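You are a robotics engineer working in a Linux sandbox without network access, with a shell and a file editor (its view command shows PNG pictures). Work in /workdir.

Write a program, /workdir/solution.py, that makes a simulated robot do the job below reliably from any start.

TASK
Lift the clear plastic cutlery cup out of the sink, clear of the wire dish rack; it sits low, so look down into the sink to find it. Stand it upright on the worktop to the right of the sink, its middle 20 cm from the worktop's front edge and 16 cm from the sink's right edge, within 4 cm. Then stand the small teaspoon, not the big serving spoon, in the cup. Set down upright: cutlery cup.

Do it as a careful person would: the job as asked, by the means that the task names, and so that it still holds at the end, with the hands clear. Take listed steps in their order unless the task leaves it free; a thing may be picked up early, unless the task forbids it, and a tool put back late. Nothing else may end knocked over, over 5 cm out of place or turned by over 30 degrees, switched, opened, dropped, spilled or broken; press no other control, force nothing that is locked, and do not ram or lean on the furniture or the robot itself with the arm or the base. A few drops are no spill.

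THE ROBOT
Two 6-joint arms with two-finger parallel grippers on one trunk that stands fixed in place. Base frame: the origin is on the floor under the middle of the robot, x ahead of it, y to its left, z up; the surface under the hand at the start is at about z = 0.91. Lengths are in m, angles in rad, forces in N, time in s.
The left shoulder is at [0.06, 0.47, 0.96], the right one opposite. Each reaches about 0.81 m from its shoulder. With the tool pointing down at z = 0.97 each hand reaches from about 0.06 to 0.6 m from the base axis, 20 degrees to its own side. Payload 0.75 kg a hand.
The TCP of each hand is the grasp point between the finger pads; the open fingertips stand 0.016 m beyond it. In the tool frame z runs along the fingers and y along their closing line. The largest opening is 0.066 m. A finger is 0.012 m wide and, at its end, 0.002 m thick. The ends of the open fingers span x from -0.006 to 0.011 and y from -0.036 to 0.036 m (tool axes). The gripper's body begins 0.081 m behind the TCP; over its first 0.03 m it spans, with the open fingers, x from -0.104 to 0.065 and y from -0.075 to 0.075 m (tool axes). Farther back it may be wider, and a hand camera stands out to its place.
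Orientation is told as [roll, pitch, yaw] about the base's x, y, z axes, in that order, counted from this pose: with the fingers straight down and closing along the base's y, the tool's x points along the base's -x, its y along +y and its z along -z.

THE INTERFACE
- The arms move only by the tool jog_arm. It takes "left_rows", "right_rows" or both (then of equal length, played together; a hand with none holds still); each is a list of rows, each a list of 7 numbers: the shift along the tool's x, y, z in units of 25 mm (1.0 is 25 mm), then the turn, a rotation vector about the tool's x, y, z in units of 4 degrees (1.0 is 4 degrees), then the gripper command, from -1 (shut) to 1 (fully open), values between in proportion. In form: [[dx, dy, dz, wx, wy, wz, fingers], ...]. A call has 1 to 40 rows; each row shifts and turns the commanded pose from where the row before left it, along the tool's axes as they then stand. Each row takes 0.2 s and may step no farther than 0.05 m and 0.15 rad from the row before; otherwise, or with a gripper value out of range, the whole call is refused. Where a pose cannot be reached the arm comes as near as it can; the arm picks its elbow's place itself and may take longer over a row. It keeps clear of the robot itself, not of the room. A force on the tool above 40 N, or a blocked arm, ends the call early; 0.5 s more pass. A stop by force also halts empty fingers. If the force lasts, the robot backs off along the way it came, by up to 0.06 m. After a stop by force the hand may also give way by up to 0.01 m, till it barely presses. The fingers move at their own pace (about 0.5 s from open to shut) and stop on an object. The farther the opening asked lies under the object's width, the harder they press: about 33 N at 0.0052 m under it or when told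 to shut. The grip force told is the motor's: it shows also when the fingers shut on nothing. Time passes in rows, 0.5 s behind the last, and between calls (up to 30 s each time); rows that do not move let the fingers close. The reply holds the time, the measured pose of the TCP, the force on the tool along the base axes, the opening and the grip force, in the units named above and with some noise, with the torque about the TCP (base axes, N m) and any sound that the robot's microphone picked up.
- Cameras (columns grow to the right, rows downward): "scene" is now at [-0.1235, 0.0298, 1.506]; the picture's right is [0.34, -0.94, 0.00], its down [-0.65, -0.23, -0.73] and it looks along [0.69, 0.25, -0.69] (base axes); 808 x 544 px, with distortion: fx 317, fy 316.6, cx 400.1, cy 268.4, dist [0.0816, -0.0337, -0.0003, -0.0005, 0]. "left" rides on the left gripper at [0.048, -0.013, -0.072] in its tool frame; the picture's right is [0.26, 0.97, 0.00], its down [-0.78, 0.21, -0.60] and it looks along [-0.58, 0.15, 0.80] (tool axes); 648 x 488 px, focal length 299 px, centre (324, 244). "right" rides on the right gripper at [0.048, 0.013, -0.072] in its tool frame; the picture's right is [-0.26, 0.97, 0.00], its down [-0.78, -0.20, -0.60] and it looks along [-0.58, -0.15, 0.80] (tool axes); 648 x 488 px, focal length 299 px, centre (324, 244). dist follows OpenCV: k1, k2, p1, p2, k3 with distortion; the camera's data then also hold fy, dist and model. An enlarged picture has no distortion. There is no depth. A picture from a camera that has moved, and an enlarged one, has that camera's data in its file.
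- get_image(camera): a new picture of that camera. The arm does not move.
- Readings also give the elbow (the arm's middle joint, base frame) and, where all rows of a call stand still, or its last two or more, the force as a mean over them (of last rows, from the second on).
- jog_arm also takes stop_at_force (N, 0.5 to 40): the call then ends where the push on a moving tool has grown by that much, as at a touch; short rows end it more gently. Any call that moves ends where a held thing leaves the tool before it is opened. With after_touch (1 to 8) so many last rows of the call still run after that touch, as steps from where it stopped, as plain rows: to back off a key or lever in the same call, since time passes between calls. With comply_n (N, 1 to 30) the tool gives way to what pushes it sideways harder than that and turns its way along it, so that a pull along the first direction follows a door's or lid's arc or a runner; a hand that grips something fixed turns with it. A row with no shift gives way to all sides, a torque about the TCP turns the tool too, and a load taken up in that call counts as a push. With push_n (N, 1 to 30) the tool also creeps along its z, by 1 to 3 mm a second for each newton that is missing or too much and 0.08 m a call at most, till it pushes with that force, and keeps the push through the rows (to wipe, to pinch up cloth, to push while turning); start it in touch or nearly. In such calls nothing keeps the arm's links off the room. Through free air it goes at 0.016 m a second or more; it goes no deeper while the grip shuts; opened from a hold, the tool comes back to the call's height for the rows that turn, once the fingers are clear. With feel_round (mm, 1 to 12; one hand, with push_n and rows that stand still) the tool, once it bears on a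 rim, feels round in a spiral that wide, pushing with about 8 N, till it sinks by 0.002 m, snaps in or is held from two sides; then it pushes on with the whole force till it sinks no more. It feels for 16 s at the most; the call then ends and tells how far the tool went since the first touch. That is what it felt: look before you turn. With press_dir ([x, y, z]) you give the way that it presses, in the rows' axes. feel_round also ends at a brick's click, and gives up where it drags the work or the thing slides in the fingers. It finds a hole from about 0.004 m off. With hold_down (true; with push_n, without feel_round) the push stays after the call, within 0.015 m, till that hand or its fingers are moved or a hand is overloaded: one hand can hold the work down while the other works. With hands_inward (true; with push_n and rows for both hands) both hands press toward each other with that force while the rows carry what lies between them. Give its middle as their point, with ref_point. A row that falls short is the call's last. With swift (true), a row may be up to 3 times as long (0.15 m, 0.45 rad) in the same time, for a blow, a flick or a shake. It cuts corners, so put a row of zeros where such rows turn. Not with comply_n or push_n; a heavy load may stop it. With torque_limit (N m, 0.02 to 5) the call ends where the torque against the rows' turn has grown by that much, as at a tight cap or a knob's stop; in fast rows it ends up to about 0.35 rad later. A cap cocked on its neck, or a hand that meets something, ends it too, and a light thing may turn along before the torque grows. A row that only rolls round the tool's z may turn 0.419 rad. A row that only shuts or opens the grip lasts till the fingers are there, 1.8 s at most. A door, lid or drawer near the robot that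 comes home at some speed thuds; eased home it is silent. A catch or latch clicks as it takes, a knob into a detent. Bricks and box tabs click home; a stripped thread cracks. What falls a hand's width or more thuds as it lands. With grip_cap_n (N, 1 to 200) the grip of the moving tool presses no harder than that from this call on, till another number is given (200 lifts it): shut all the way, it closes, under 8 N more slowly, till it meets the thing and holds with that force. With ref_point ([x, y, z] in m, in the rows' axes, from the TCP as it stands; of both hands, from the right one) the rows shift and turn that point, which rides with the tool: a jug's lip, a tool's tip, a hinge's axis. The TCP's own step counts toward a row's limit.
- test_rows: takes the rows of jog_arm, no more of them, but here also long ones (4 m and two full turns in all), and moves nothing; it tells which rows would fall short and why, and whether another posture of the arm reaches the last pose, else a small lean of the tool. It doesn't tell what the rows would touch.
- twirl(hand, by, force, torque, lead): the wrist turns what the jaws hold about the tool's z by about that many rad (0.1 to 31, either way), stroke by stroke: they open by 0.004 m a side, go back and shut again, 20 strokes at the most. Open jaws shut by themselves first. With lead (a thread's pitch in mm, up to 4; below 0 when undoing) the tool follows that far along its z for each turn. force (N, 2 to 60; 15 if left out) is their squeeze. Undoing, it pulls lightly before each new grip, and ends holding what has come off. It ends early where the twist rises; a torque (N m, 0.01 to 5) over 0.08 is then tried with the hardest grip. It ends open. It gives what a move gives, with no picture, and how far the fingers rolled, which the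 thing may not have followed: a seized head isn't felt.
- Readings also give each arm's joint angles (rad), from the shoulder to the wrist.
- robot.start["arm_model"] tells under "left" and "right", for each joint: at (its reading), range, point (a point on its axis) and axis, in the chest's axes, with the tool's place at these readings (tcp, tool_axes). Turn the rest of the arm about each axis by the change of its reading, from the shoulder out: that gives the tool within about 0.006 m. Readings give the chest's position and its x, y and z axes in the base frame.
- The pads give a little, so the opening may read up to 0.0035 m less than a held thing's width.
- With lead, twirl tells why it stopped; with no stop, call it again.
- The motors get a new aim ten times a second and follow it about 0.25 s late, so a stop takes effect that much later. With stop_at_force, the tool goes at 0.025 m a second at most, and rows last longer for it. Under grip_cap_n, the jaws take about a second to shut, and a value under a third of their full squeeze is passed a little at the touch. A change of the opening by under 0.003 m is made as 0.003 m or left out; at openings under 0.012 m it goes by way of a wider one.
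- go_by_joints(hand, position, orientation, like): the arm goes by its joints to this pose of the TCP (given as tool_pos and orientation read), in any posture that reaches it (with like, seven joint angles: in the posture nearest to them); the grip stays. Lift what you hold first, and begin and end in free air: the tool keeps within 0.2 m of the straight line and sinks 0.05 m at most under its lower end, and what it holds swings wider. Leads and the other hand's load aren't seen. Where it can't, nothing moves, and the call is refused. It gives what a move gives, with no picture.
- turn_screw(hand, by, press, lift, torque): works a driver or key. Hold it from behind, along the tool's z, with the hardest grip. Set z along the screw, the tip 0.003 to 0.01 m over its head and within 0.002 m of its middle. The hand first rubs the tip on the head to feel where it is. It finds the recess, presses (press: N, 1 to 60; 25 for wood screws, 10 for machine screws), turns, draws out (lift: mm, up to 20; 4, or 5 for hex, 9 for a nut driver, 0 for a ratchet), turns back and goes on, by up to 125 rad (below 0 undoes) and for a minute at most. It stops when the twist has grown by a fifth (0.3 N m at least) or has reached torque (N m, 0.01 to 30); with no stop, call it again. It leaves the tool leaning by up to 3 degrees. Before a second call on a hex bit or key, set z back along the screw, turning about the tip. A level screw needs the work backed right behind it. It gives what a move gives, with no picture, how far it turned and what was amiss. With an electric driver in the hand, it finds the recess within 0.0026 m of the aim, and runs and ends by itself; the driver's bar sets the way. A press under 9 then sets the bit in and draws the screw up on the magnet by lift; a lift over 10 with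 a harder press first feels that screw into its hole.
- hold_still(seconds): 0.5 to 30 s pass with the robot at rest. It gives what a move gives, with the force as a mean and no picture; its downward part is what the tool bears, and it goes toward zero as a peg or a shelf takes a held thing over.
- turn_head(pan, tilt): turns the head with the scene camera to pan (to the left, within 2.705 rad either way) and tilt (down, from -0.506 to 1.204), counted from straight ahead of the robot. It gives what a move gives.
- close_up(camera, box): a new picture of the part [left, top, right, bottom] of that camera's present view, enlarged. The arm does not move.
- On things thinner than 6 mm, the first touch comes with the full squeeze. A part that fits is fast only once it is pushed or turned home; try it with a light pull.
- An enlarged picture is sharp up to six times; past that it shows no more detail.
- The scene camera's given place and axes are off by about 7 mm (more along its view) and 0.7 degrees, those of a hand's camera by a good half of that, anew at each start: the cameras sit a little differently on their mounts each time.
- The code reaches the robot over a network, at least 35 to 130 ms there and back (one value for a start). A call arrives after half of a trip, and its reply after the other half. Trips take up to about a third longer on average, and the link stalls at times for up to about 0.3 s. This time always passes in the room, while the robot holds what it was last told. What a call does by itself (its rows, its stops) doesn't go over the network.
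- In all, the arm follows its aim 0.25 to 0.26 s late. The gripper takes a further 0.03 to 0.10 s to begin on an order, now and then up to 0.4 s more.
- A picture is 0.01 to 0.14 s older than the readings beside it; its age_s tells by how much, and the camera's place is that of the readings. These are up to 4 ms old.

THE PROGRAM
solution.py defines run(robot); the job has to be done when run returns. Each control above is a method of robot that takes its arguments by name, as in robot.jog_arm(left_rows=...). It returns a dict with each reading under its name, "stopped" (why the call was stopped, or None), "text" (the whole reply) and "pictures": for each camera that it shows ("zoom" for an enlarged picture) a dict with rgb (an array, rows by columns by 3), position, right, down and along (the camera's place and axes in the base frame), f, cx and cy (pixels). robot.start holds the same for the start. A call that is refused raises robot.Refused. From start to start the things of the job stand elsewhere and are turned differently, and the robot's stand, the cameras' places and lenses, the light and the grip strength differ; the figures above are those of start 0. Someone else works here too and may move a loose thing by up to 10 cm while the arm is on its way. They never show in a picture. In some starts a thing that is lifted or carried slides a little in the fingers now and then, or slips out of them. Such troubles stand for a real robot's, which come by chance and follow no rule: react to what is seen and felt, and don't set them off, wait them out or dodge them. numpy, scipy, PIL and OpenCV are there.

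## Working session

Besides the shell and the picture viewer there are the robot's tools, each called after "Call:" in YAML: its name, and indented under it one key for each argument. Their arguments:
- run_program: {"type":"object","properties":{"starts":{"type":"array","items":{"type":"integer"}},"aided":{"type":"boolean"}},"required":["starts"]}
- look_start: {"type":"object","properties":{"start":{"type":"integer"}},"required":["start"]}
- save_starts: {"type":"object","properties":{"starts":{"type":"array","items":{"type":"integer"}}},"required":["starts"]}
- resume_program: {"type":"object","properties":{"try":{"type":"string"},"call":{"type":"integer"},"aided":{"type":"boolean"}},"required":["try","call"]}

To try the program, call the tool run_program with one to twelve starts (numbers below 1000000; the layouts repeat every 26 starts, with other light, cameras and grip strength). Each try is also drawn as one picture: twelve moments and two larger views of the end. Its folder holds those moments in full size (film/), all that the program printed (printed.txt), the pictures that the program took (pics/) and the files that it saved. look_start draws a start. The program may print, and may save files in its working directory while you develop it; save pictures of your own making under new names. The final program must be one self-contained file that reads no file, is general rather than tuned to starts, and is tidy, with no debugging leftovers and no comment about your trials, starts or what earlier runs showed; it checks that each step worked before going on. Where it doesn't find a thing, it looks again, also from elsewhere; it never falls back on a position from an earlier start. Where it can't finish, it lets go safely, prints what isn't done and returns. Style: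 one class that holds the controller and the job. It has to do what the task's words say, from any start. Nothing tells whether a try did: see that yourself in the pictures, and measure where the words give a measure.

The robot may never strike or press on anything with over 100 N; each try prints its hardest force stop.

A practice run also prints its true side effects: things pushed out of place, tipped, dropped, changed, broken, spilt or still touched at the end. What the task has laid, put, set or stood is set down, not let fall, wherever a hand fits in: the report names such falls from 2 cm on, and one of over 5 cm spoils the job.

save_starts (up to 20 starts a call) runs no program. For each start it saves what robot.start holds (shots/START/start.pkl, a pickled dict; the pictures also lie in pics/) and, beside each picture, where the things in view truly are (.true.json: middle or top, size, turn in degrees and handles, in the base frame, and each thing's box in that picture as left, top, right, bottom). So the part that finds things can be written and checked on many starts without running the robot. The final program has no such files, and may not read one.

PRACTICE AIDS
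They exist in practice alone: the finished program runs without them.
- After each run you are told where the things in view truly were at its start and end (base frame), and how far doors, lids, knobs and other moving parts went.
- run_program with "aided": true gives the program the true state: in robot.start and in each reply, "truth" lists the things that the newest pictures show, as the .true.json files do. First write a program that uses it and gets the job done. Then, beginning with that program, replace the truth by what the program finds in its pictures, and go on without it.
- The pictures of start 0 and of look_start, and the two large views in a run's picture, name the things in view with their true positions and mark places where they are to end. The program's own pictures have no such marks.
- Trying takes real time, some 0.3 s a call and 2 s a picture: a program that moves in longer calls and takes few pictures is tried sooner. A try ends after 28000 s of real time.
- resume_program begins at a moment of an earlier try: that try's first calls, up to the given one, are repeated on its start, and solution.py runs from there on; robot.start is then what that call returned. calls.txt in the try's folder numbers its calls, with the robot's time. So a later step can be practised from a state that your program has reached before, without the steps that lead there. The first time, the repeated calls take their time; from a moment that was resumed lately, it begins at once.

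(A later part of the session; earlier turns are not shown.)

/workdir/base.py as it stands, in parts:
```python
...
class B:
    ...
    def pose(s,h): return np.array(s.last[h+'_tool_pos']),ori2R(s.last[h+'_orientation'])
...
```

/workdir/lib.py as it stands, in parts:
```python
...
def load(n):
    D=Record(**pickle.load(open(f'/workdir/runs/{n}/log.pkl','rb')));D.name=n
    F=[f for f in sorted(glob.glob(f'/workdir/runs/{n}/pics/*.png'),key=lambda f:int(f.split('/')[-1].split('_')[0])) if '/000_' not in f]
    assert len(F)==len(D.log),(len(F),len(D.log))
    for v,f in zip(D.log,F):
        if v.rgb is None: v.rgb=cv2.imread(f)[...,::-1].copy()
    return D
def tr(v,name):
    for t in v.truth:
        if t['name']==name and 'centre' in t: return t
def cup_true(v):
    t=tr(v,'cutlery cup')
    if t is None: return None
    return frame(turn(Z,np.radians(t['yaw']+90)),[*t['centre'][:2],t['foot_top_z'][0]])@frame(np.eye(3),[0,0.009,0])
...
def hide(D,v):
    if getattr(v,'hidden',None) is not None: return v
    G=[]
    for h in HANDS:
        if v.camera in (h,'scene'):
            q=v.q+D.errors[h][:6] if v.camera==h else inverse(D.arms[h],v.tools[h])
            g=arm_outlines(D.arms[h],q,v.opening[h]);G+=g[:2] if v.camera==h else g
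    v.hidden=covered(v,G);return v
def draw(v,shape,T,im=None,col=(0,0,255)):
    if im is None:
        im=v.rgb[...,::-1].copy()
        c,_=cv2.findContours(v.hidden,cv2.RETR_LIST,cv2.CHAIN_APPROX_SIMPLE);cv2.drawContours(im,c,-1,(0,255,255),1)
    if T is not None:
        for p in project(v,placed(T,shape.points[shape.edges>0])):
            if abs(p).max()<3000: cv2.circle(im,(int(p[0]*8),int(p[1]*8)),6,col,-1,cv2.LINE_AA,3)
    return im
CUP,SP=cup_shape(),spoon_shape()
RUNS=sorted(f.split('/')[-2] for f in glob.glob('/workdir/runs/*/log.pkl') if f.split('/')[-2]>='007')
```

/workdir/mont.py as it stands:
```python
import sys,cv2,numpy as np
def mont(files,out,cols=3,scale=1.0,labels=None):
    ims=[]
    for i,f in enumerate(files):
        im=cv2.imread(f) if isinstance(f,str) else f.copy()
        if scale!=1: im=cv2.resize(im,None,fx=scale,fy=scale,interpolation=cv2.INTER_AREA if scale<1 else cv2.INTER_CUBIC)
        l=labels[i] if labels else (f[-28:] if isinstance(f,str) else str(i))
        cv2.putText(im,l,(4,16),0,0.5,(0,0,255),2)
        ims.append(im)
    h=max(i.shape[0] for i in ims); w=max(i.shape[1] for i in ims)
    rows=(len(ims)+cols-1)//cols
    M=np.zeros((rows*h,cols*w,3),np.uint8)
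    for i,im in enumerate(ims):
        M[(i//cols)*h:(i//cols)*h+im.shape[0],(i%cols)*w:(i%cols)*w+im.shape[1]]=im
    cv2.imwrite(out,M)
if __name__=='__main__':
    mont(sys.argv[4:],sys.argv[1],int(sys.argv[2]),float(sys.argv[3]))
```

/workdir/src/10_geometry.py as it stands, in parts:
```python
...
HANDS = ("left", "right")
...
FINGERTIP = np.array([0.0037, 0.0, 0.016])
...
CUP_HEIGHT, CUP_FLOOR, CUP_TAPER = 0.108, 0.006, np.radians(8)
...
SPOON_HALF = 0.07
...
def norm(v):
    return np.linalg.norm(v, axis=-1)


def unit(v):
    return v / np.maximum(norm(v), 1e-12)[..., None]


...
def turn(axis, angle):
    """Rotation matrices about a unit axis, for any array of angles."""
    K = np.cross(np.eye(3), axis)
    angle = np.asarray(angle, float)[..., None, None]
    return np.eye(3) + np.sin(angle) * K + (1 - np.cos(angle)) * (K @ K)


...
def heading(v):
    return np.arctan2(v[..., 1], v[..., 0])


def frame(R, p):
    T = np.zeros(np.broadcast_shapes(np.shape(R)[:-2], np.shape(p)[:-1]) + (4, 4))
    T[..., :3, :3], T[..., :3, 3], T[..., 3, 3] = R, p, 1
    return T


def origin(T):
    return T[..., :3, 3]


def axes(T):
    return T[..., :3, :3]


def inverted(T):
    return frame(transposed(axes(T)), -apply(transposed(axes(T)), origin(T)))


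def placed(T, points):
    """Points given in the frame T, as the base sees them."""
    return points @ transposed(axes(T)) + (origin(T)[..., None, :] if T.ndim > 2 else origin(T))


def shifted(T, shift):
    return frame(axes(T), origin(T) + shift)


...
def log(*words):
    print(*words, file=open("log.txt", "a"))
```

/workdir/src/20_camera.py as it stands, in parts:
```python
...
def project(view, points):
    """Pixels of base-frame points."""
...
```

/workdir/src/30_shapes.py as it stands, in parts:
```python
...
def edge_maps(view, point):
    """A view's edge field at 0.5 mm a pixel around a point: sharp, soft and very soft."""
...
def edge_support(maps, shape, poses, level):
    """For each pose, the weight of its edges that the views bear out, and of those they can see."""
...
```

```bash
cd /workdir && cat > t10.py <<'EOF'
from lib import *
r=np.radians
for n in RUNS:
    D=load(n)
    for i,v in enumerate(D.log):
        if v.camera in HANDS and v.tag in('cup over',):
            hide(D,v);s=hide(D,D.log[i+1]);t=tr(v,'cutlery cup') or tr(s,'cutlery cup');E=v.expect
            tool=v.tools[v.camera];piv=origin(inverted(E)@tool)
            c=lambda T:((np.array(t['centre'])-placed(T,np.array([-.003,-.009,.054])))*1e3).round()
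            o=''
            for V in([v,s],[s]):
                f=fit(V,CUP,[E,shifted(E,-0.012*Z)],np.array([.004,.004,.005,r(2),r(2),r(2)]),piv)
                o+=' | q%.2f v%.2f %s %.0f'%(f.quality,f.visible,c(f.pose),np.degrees(np.arccos(f.pose[2,2])))
            print(n[4:],i,c(E),t['tilt'],o)
EOF
python t10.py; cat > t11.py <<'EOF'
from lib import *
r=np.radians
ims=[]
for n in RUNS:
    D=load(n)
    for i,v in enumerate(D.log):
        if v.camera in HANDS and v.tag in('spoon up','spoon over'):
            hide(D,v);s=hide(D,D.log[i+1]);t=tr(v,'teaspoon') or tr(s,'teaspoon');E=v.expect
            tool=v.tools[v.camera];piv=origin(inverted(E)@tool@frame(np.eye(3),FINGERTIP-[0,0,.004]))
            c=lambda T:((np.array(t['centre'])-placed(T,np.array([0,0,.007])))*1e3).round()
            H=frame(np.eye(3),piv);G=[E@H@frame(turn(Y,r(a))@turn(X,r(b)),0)@inverted(H) for a in(0,16) for b in(0,90,-90)]
            o=''
            for V in([v],[v,s]):
                f=fit(V,SP,G,np.array([.006,.002,.002,r(10),r(7),r(2)]),piv);d=inverted(E)@f.pose
                o+=' | q%.2f v%.2f %s p%.0f r%.0f'%(f.quality,f.visible,c(f.pose),np.degrees(-np.arcsin(d[2,0])),np.degrees(np.arctan2(d[2,1],d[2,2])))
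            print(n[4:],i,v.tag[6:],'flip%d'%(axes(tool)[:,0]@axes(E)[:,0]>0),'%.1f'%(1e3*v.opening[v.camera]),c(E),o)
EOF
python t11.py
```

```text
start3 19 [  1.  -5. -15.] 3  | q0.48 v1.27 [-1. -4.  2.] 3 | q0.60 v0.77 [ 5. -3. -3.] 3
start8 19 [4. 8. 5.] 2  | q0.47 v0.68 [-0.  2.  3.] 2 | q0.57 v0.31 [-4.  2.  8.] 1
start8 32 [-106.   36.  -29.] 0  | q0.09 v0.49 [-111.   36.  -28.] 2 | q0.05 v0.19 [-107.   36.  -30.] 1
start1 37 [ 4. 15.  4.] 1  | q0.44 v0.49 [-4.  3.  2.] 2 | q0.46 v0.15 [-1.  3. -1.] 0
start1 47 [-1.  4. -1.] 1  | q0.40 v0.45 [-3.  4.  2.] 1 | q0.58 v0.15 [-0.  3. -1.] 0
start10 33 [ 4. -4. -1.] 2  | q0.45 v0.87 [-0. -5.  0.] 2 | q0.55 v0.54 [ 4. -5. -1.] 4
start10 43 [ 0. -5. -5.] 3  | q0.47 v0.85 [ 2. -2.  3.] 3 | q0.57 v0.66 [ 6. -2. -0.] 3
start18 29 [ 6. -1. -1.] 1  | q0.50 v1.03 [-1. -1.  3.] 1 | q0.56 v0.67 [ 4. -0. -2.] 1
start18 39 [ 2.  0. -1.] 2  | q0.44 v0.70 [ 2. -1.  2.] 2 | q0.44 v0.68 [ 2. -1.  2.] 2
start2 29 [-1. -3.  0.] 1  | q0.51 v1.20 [-3. -2.  1.] 2 | q0.58 v0.80 [-0. -1. -1.] 2
start2 39 [ 2. -3. -0.] 3  | q0.53 v0.30 [-4.  0.  4.] 3 | q0.50 v0.13 [ 3. -2. -1.] 2
start23 38 [ 6. -2. -0.] 1  | q0.59 v0.78 [ 6. -1.  2.] 1 | q0.64 v0.50 [ 8. -1.  1.] 1
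start23 48 [11. -1.  0.] 3  | q0.49 v0.73 [ 9. -6. -1.] 0 | q0.46 v0.73 [11. -6. -2.] 0
start5 17 [ 4.  9. -0.] 1  | q0.55 v0.51 [2. 2. 2.] 1 | q0.62 v0.35 [4. 2. 0.] 1
start6 32 [ 0. -1.  1.] 2  | q0.53 v1.12 [-3.  1.  3.] 3 | q0.60 v0.78 [-2.  1.  1.] 3
start6 42 [-0.  1. -3.] 3  | q0.46 v0.56 [-2.  5.  3.] 2 | q0.52 v0.20 [-2.  2. -6.] 1
start9 29 [ -1. -16.  -1.] 1  | q0.52 v0.58 [  2. -11.   4.] 2 | q0.54 v0.41 [  1. -11.   5.] 1
start3 30 up flip0 8.2 [0. 2. 1.]  | q1.36 v0.55 [-10.  21.  28.] p35 r8 | q1.39 v0.91 [-5. -4.  8.] p4 r1
start3 32 over flip0 8.2 [ 3. -2. -3.]  | q3.46 v0.04 [  2. -27. -19.] p34 r-4 | q1.07 v0.89 [ 5. -2. -0.] p-1 r4
start8 43 up flip1 7.6 [2. 0. 1.]  | q1.35 v0.72 [  1. -16.  35.] p35 r5 | q1.52 v1.05 [ 2.  3. -0.] p-2 r-2
start8 45 over flip1 7.6 [-2.  3.  3.]  | q0.99 v0.58 [  8. -16.   5.] p23 r-66 | q1.34 v1.12 [-4.  4.  6.] p-6 r-5
start1 16 up flip0 0.0 [ -2.   2. -28.]  | q1.61 v0.23 [  4.  13. -21.] p0 r16 | q1.24 v0.41 [  4.   9. -14.] p16 r98
start1 23 up flip0 0.0 [  6.   1. -23.]  | q1.36 v0.24 [  5.  14. -19.] p0 r8 | q1.21 v0.44 [ 6.  5. -9.] p9 r-3
start1 30 up flip1 0.0 [  6.   2. -27.]  | q1.41 v0.32 [  8.  -0. -30.] p-11 r-7 | q1.22 v0.74 [-1.  5. -7.] p16 r1
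start10 16 up flip0 7.5 [ 1. -3.  1.]  | q1.20 v0.71 [31. 13. 33.] p49 r-25 | q0.96 v1.20 [31. 14. 32.] p44 r-38
start10 26 up flip0 7.0 [ 1. -3.  2.]  | q1.26 v0.73 [31. 13. 31.] p48 r-33 | q1.35 v0.67 [30. 12. 33.] p48 r-8
start10 52 up flip0 7.5 [  1.  -1. -14.]  | q1.27 v0.68 [30. 13. 18.] p50 r-29 | q1.25 v0.66 [29. 12. 18.] p51 r-1
start10 59 up flip0 7.0 [ 2. -2.  2.]  | q1.66 v0.49 [25. 13. 36.] p46 r-14 | q0.84 v0.93 [32. 13. 31.] p49 r-31
start10 66 up flip0 7.0 [-0. -0.  2.]  | q1.46 v0.60 [27. 12. 38.] p48 r-9 | q0.94 v0.94 [30. 13. 34.] p50 r-9
start10 73 up flip0 7.0 [ 0. -1.  1.]  | q1.30 v0.70 [18. 14. 31.] p34 r-23 | q0.98 v0.93 [22. 13. 28.] p36 r4
start10 75 over flip0 7.0 [ 0. -3.  2.]  | q1.01 v0.94 [ 28. -11.  29.] p38 r8 | q1.01 v0.94 [ 28. -11.  29.] p38 r8
start10 85 up flip0 0.0 [  3. -13. -12.]  | q1.01 v0.87 [ 29. -13.   3.] p19 r-21 | q1.01 v0.87 [ 29. -13.   3.] p19 r-21
start18 16 up flip0 6.2 [0. 0. 1.]  | q1.64 v0.59 [-33.  -3.  -7.] p-38 r-7 | q1.64 v0.59 [-33.  -3.  -7.] p-38 r-7
start18 18 over flip0 6.2 [ 1.  3. -1.]  | q1.64 v0.59 [-13.  32. -11.] p-39 r-11 | q1.64 v0.59 [-13.  32. -11.] p-39 r-11
start18 48 up flip1 7.8 [2. 1. 2.]  | q1.26 v0.82 [ 18. -16.  34.] p36 r-22 | q1.55 v1.17 [ 4. -1. -0.] p-3 r-4
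start18 50 over flip1 7.8 [2. 0. 0.]  | q1.13 v0.90 [-33. -15.   3.] p43 r-18 | q1.20 v0.87 [-19. -10.  20.] p19 r-115
start2 16 up flip1 7.5 [ -2.  -1. -11.]  | q0.97 v0.55 [-8. -1. 12.] p26 r4 | q0.97 v0.55 [-8. -1. 12.] p26 r4
start2 18 over flip1 7.5 [ -1.  -2. -13.]  | q0.86 v0.82 [ -6. -13.  19.] p38 r24 | q1.24 v1.12 [-4. -5. -1.] p15 r3
start2 51 up flip0 7.3 [0. 0. 1.]  | q0.86 v0.98 [ 3. 20. 26.] p31 r10 | q1.39 v0.84 [-4. -1.  1.] p0 r14
start2 53 over flip0 7.3 [-3. -1. -2.]  | q1.01 v0.72 [-27. -16. -12.] p26 r2 | q0.62 v1.17 [-29. -18. -14.] p32 r-15
start23 19 up flip1 5.9 [ 2. -3.  1.]  | q1.41 v0.75 [18.  7.  0.] p-24 r6 | q1.31 v0.96 [15.  7. 10.] p-16 r-0
start23 26 up flip0 7.1 [ 1. -1.  2.]  | q1.36 v0.33 [ 8. -1.  2.] p3 r23 | q1.35 v0.32 [ 8. -1.  2.] p2 r22
start23 28 over flip0 7.1 [ 3.  7. -1.]  | q1.50 v0.34 [ 6.  0. -2.] p2 r29 | q1.50 v0.34 [ 6.  0. -2.] p2 r29
start23 57 up flip1 1.2 [9. 5. 3.]  | q1.51 v0.60 [18. -9. 22.] p21 r-60 | q1.26 v1.17 [ 9. -1. -0.] p-3 r-72
start23 59 over flip1 1.2 [ 7.  1. -4.]  | q0.82 v0.76 [ -9. -17.  -1.] p29 r14 | q0.98 v1.24 [12.  1. -2.] p-2 r-80
start5 26 up flip0 7.5 [1. 1. 1.]  | q0.81 v1.00 [ 15. -17.  28.] p32 r10 | q0.81 v1.00 [ 15. -17.  28.] p32 r10
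start5 28 over flip0 7.5 [1. 4. 0.]  | q0.89 v0.26 [ -2.   8. -20.] p1 r93 | q0.89 v0.26 [ -2.   8. -20.] p1 r93
start6 19 up flip0 1.6 [5. 3. 6.]  | q0.72 v0.25 [ 9. -8.  3.] p-1 r81 | q0.78 v0.54 [-4.  1.  0.] p-5 r-83
start6 21 over flip0 1.6 [ 2. -4.  4.]  | q1.23 v0.30 [-2.  1.  1.] p-3 r-84 | q1.02 v0.48 [-3.  2.  2.] p-5 r-84
start6 51 up flip0 7.0 [ -2.   0. -12.]  | q1.33 v0.42 [-7.  2. 13.] p28 r5 | q1.66 v0.81 [-9.  4.  7.] p23 r-10
start6 58 up flip0 7.0 [ 1. -0.  1.]  | q1.02 v0.79 [-5. 15. 23.] p24 r-16 | q1.52 v0.88 [-3.  2.  2.] p1 r12
start6 65 up flip0 7.0 [-0. -0.  2.]  | q0.87 v0.96 [-13.  16.  23.] p26 r13 | q1.57 v0.94 [ 1. -5. -2.] p-4 r14
start6 67 over flip0 7.0 [-6.  5.  4.]  | q0.75 v1.00 [-29.   1. -17.] p27 r6 | q0.75 v1.00 [-29.   1. -17.] p27 r6
start9 16 up flip0 6.5 [-5. -2.  2.]  | q1.55 v0.32 [ -1. -12.   2.] p-2 r-4 | q1.43 v0.65 [ -2. -10.   3.] p0 r-7
start9 18 over flip0 6.5 [-7. -2.  0.]  | q1.78 v0.29 [-4. -9. -0.] p2 r-17 | q1.58 v0.56 [ -2. -10.   1.] p-0 r2
start9 38 up flip0 6.8 [-3. -2.  2.]  | q1.14 v0.73 [ -5. -15.  22.] p18 r65 | q1.54 v0.43 [-8. -4.  5.] p1 r-7
start9 40 over flip0 6.8 [-3. -8.  6.]  | q1.03 v0.89 [ -1.  11. -17.] p23 r-26 | q1.19 v1.03 [-3. -9.  1.] p-2 r-6
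```

```bash
cd /workdir && cat > t9.py <<'EOF'
from lib import *
r=np.radians
ims=[]
for n,i in (('007_start3',30),('007_start3',32),('007_start8',45),('008_start10',75),('008_start18',16),('008_start5',28)):
    D=load(n);v=hide(D,D.log[i]);s=hide(D,D.log[i+1]);E=v.expect
    tool=v.tools[v.camera];piv=origin(inverted(E)@tool@frame(np.eye(3),FINGERTIP-[0,0,.004]))
    H=frame(np.eye(3),piv);G=[E@H@frame(turn(Y,r(a))@turn(X,r(b)),0)@inverted(H) for a in(0,16) for b in(0,90,-90)]
    f=fit([v,s],SP,G,np.array([.006,.002,.002,r(10),r(7),r(2)]),piv)
    for w in(v,s):
        im=draw(w,SP,E,None,(0,255,0));im=draw(w,SP,f.pose,im);ims.append(im)
mont(ims,'v/a.png',4,0.7)
EOF
python t9.py
```

```text
(no output)
```

View /workdir/v/a.png

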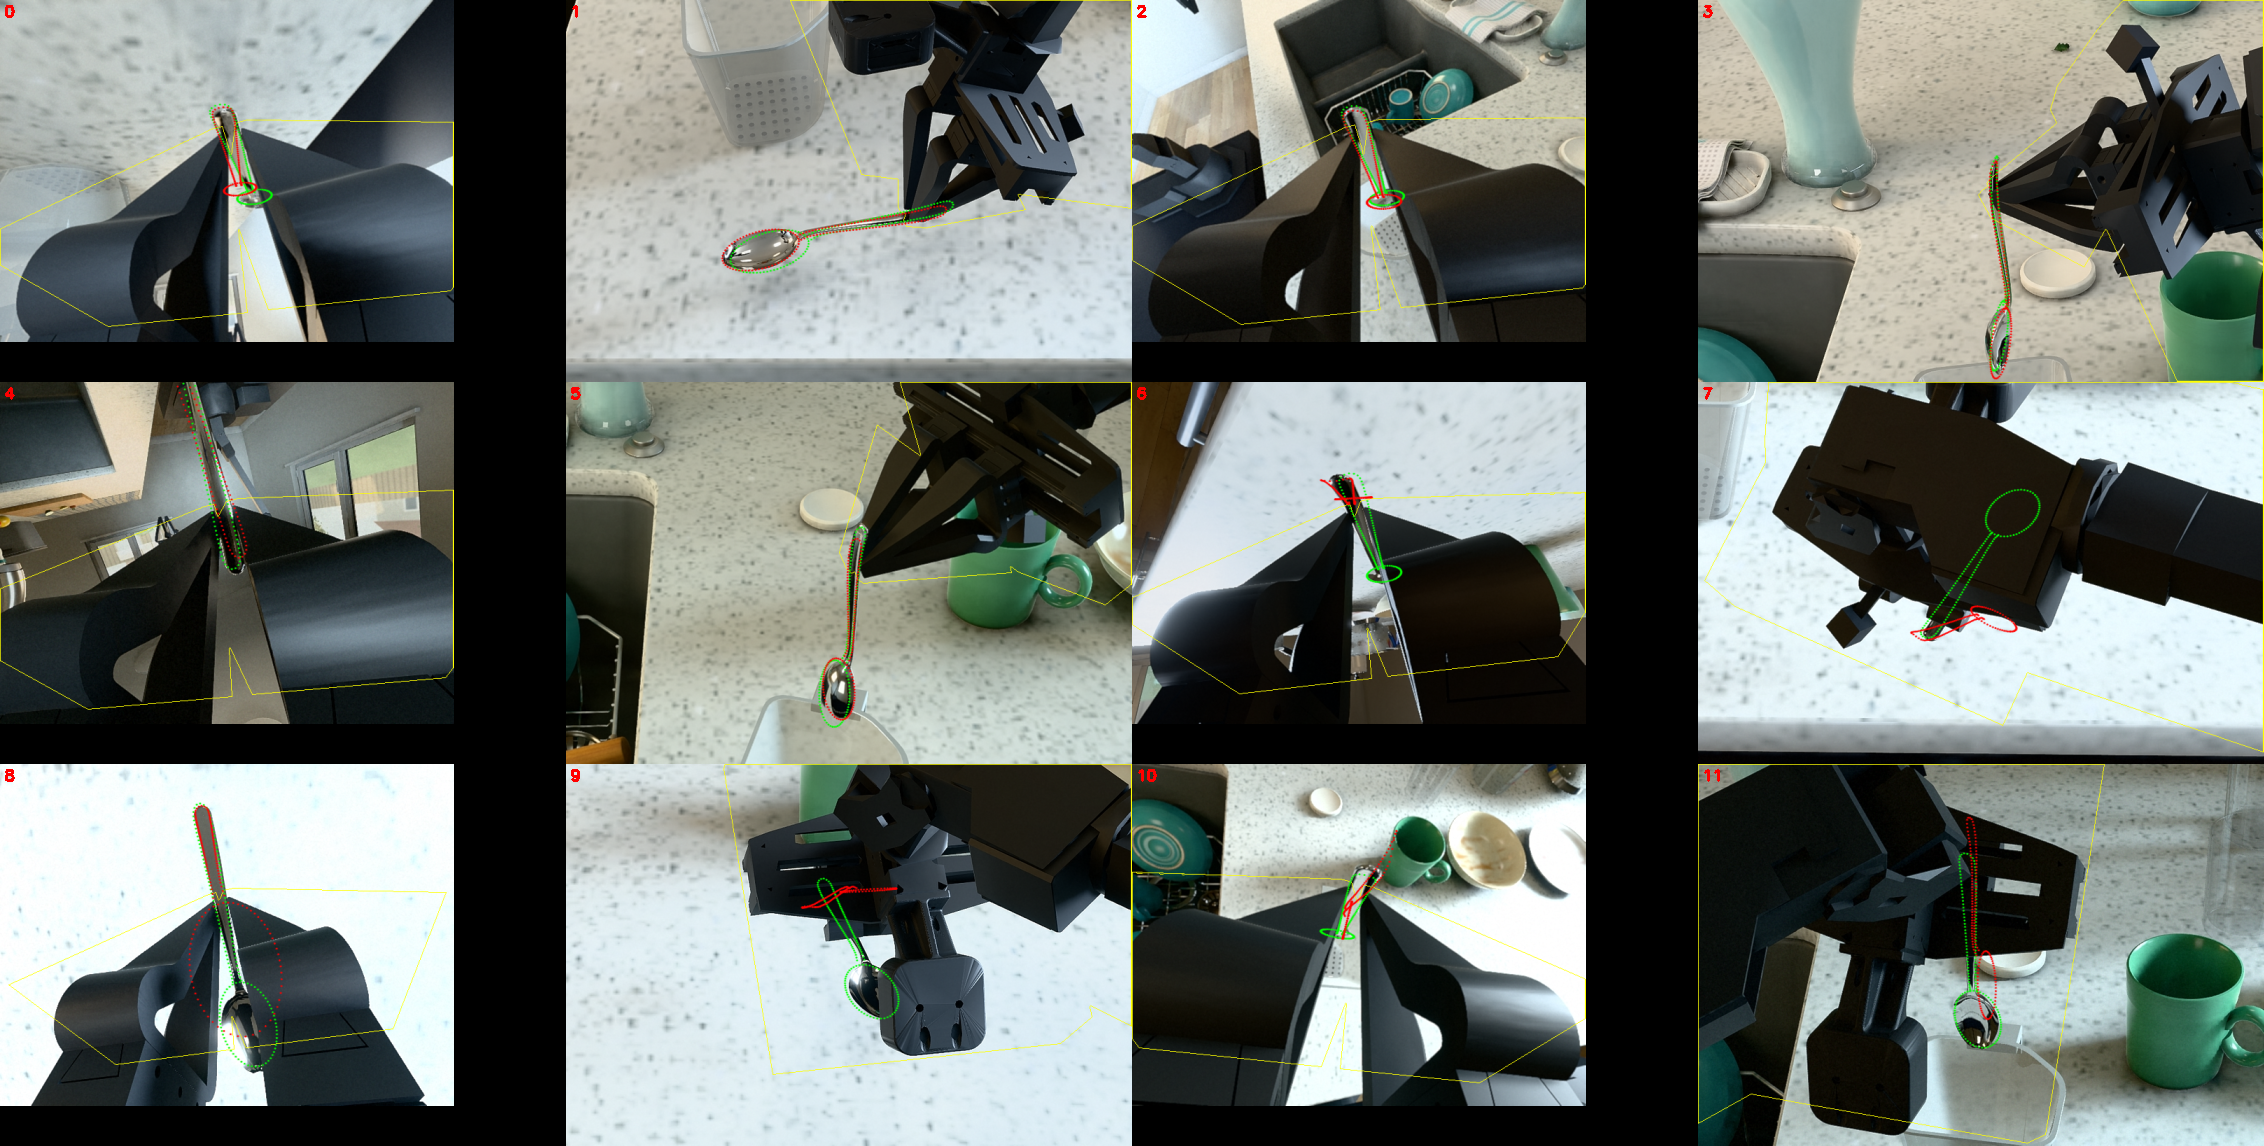

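```bash
cd /workdir
cat > t11.py <<'EOF'
from lib import *
r=np.radians
def standing(views,cup):
    rnd=np.random.default_rng(0);n=6000
    tips=np.c_[rnd.uniform(-.028,.028,(n,2)),np.full(n,CUP_FLOOR)]
    a=rnd.uniform(0,2*np.pi,n);w=np.stack([np.cos(a),np.sin(a)],-1);tops=np.c_[w/np.maximum(np.abs(w).max(1,keepdims=True),.8)*.044-[.004,0],np.full(n,CUP_HEIGHT)]
    d=unit(tips-tops)
    R=turn(Z,heading(d))@turn(Y,np.arccos(d[:,2])-np.pi/2)@turn(X,rnd.uniform(0,2*np.pi,n))
    P=cup@frame(R,tips)@frame(np.eye(3),[-SPOON_HALF,0,-.008])
    maps=[edge_maps(v,origin(cup)+.06*Z) for v in views]
    s,vis=edge_support(maps,SP,P,2)
    return fit(views,SP,P[np.argsort(-s)[:4]],np.array([.002,.002,.002,r(15),r(2),r(2)]))
ims=[]
for n in RUNS:
    D=load(n);o=[]
    for i,v in enumerate(D.log):
        if v.tag=='map':
            T=cup_true(v)
            if T is None or T[2,3]<.9: continue
            hide(D,v);c=fit([v],CUP,[T],np.array([.006,.006,.0005,r(.3),r(.3),r(3)])).pose
            t0=time.time();f=standing([v],c);t=tr(v,'teaspoon');inn=t['centre'][2]>.94
            o.append('%s%.2f'%('IN' if inn else '',f.quality)+(str(((placed(f.pose,np.array([0,0,.007]))-t['centre'])*1e3).round()) if inn else ''))
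            if inn:
                im=draw(v,SP,f.pose);p=project(v,origin(c)+.07*Z).astype(int);ims.append(im[p[1]-100:p[1]+100,p[0]-100:p[0]+100]);ims.append(v.rgb[p[1]-100:p[1]+100,p[0]-100:p[0]+100,::-1].copy())
    print(n,' '.join(o),round(time.time()-t0,1))
mont(ims,'v/a.png',8,1.2)
EOF
python t11.py
```

```text
007_start3 0.59 IN0.49[ 7. -1.  1.] 0.9
007_start8 0.53 0.68 IN0.67[ 2. -7. -1.] 1.0
008_start1 0.99 0.74 0.8
008_start10 0.77 0.44 0.45 0.45 0.43 0.46 0.43 1.0
008_start18 0.54 0.48 IN0.46[-23. -25.  22.] 0.9
008_start2 0.48 0.46 0.47 IN0.46[ 30. -21.   2.] 0.9
008_start23 0.98 0.74 IN0.55[-6.  1.  2.] 1.0
008_start5 0.56 IN0.61[-5. -2.  3.] 0.9
008_start6 0.56 0.62 0.59 0.62 IN0.68[-2.  6.  7.] 1.0
008_start9 0.50 IN0.77[-1. 12.  8.] 0.9
```

View /workdir/v/a.png

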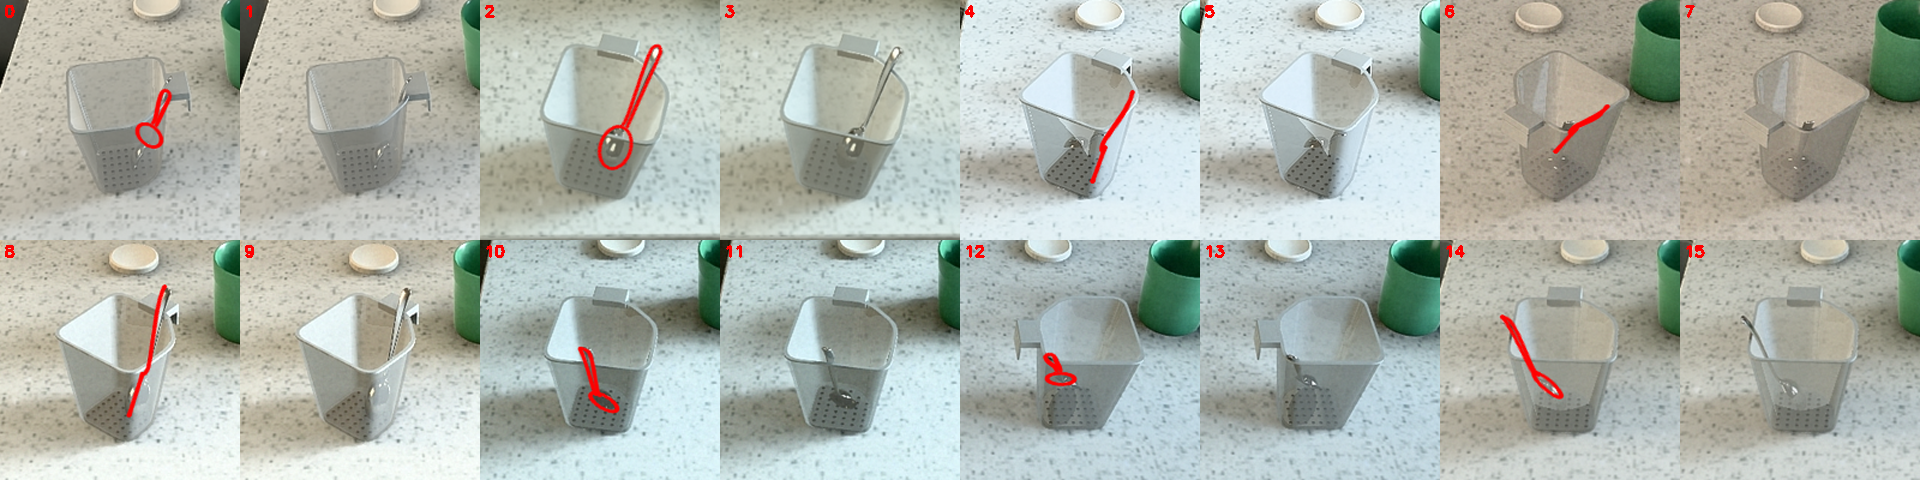

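```bash
cd /workdir && cat > t10.py <<'EOF'
from lib import *
r=np.radians
for tag,sh,true in(('cup hover',CUP,cup_true),('spoon hover',SP,spoon_true)):
  for n in RUNS:
    D=load(n);o=[]
    for i,v in enumerate(D.log):
        if v.camera in HANDS and v.tag==tag:
            hide(D,v);s=hide(D,D.log[i+1]);E=v.expect;T=true(v)
            if T is None: T=true(s)
            sink=E[2,3]<.8;sp=np.array([.005,.005,.005 if sink else .001,r(1),r(1),r(3)])
            if sh is SP: sp[3]=r(8)
            f=fit([v],sh,[E],sp);mv=norm(origin(T)-origin(E))>.01
            o.append('%s%s%.2f/%.2f'%('S' if sink else '','MOVED ' if mv else '',f.quality,f.visible)+'(%.0f,%.0f,%.0f)'%tuple((origin(f.pose)-origin(E))*1e3))
            if not sink:
                f=fit([s],sh,[E],sp);o[-1]+=' s%.2f/%.2f'%(f.quality,f.visible)
    print(n[4:],' | '.join(o))
EOF
python t10.py
```

```text
start3 S0.72/0.79(2,3,-1)
start8 S0.74/0.81(7,-3,4) | MOVED 0.11/0.88(2,3,1) s0.05/0.03
start1 S0.74/0.79(13,-5,5) | 0.53/0.88(6,-2,-0) s0.41/0.06
start10 S0.77/0.74(4,2,1) | 0.58/0.66(3,6,-0) s0.57/1.00
start18 S0.76/0.76(4,0,1) | 0.45/0.62(2,2,-0) s0.57/1.00
start2 S0.71/0.82(4,5,2) | 0.55/0.65(7,-1,-0) s0.57/0.97
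start23 S0.77/0.68(-4,-1,2) | 0.54/0.56(-8,1,-0) s0.57/1.00
start5 S0.76/0.76(7,-1,4)
start6 S0.76/0.82(4,2,1) | 0.55/0.77(11,-5,-1) s0.63/0.98
start9 S0.76/0.77(-3,12,-0)
start3 0.66/1.00(-1,-2,-0) s1.27/1.00
start8 1.30/0.56(-6,-3,1) s1.09/1.00
start1 1.41/1.00(4,-9,1) s1.22/0.33 | 1.41/1.00(5,-8,0) s1.00/0.42 | 1.58/0.60(3,-12,-0) s0.96/0.48
start10 1.37/1.00(0,0,1) s1.40/0.40 | MOVED 0.15/1.00(14,1,0) s0.54/0.28 | 1.41/1.00(2,-1,0) s1.32/0.60 | 1.34/1.00(-0,0,0) s1.20/0.31 | 1.37/1.00(1,1,0) s1.11/0.53 | 1.39/1.00(-0,-1,1) s1.31/0.62 | 1.27/1.00(-1,2,-0) s0.97/0.77 | 1.14/1.00(-2,2,-2) s0.00/0.00
start18 1.39/1.00(-4,-1,-0) s0.00/0.00 | 1.48/0.69(-2,-5,-2) s1.43/1.00
start2 0.85/0.49(1,3,-0) s0.00/0.00 | MOVED 0.25/1.00(20,-5,1) s0.33/1.00 | 1.10/1.00(0,2,0) s0.91/1.00
start23 MOVED 0.05/0.82(-6,7,-0) s0.00/0.00 | 1.39/0.82(-9,2,-1) s1.10/0.47 | 1.47/1.00(-9,-3,-0) s0.95/0.21 | 1.64/0.61(-8,-3,-0) s1.42/1.00
start5 1.21/1.00(0,-1,0) s1.29/0.18
start6 MOVED 0.08/1.00(9,9,0) s0.07/1.00 | 1.07/1.00(6,2,0) s1.22/0.90 | 1.17/1.00(5,2,2) s1.13/1.00 | 0.79/1.00(1,-7,-1) s1.30/1.00 | 1.32/1.00(-0,4,1) s1.05/1.00
start9 1.04/1.00(1,9,-0) s1.02/0.86 | 0.85/1.00(7,5,1) s0.97/0.86
```

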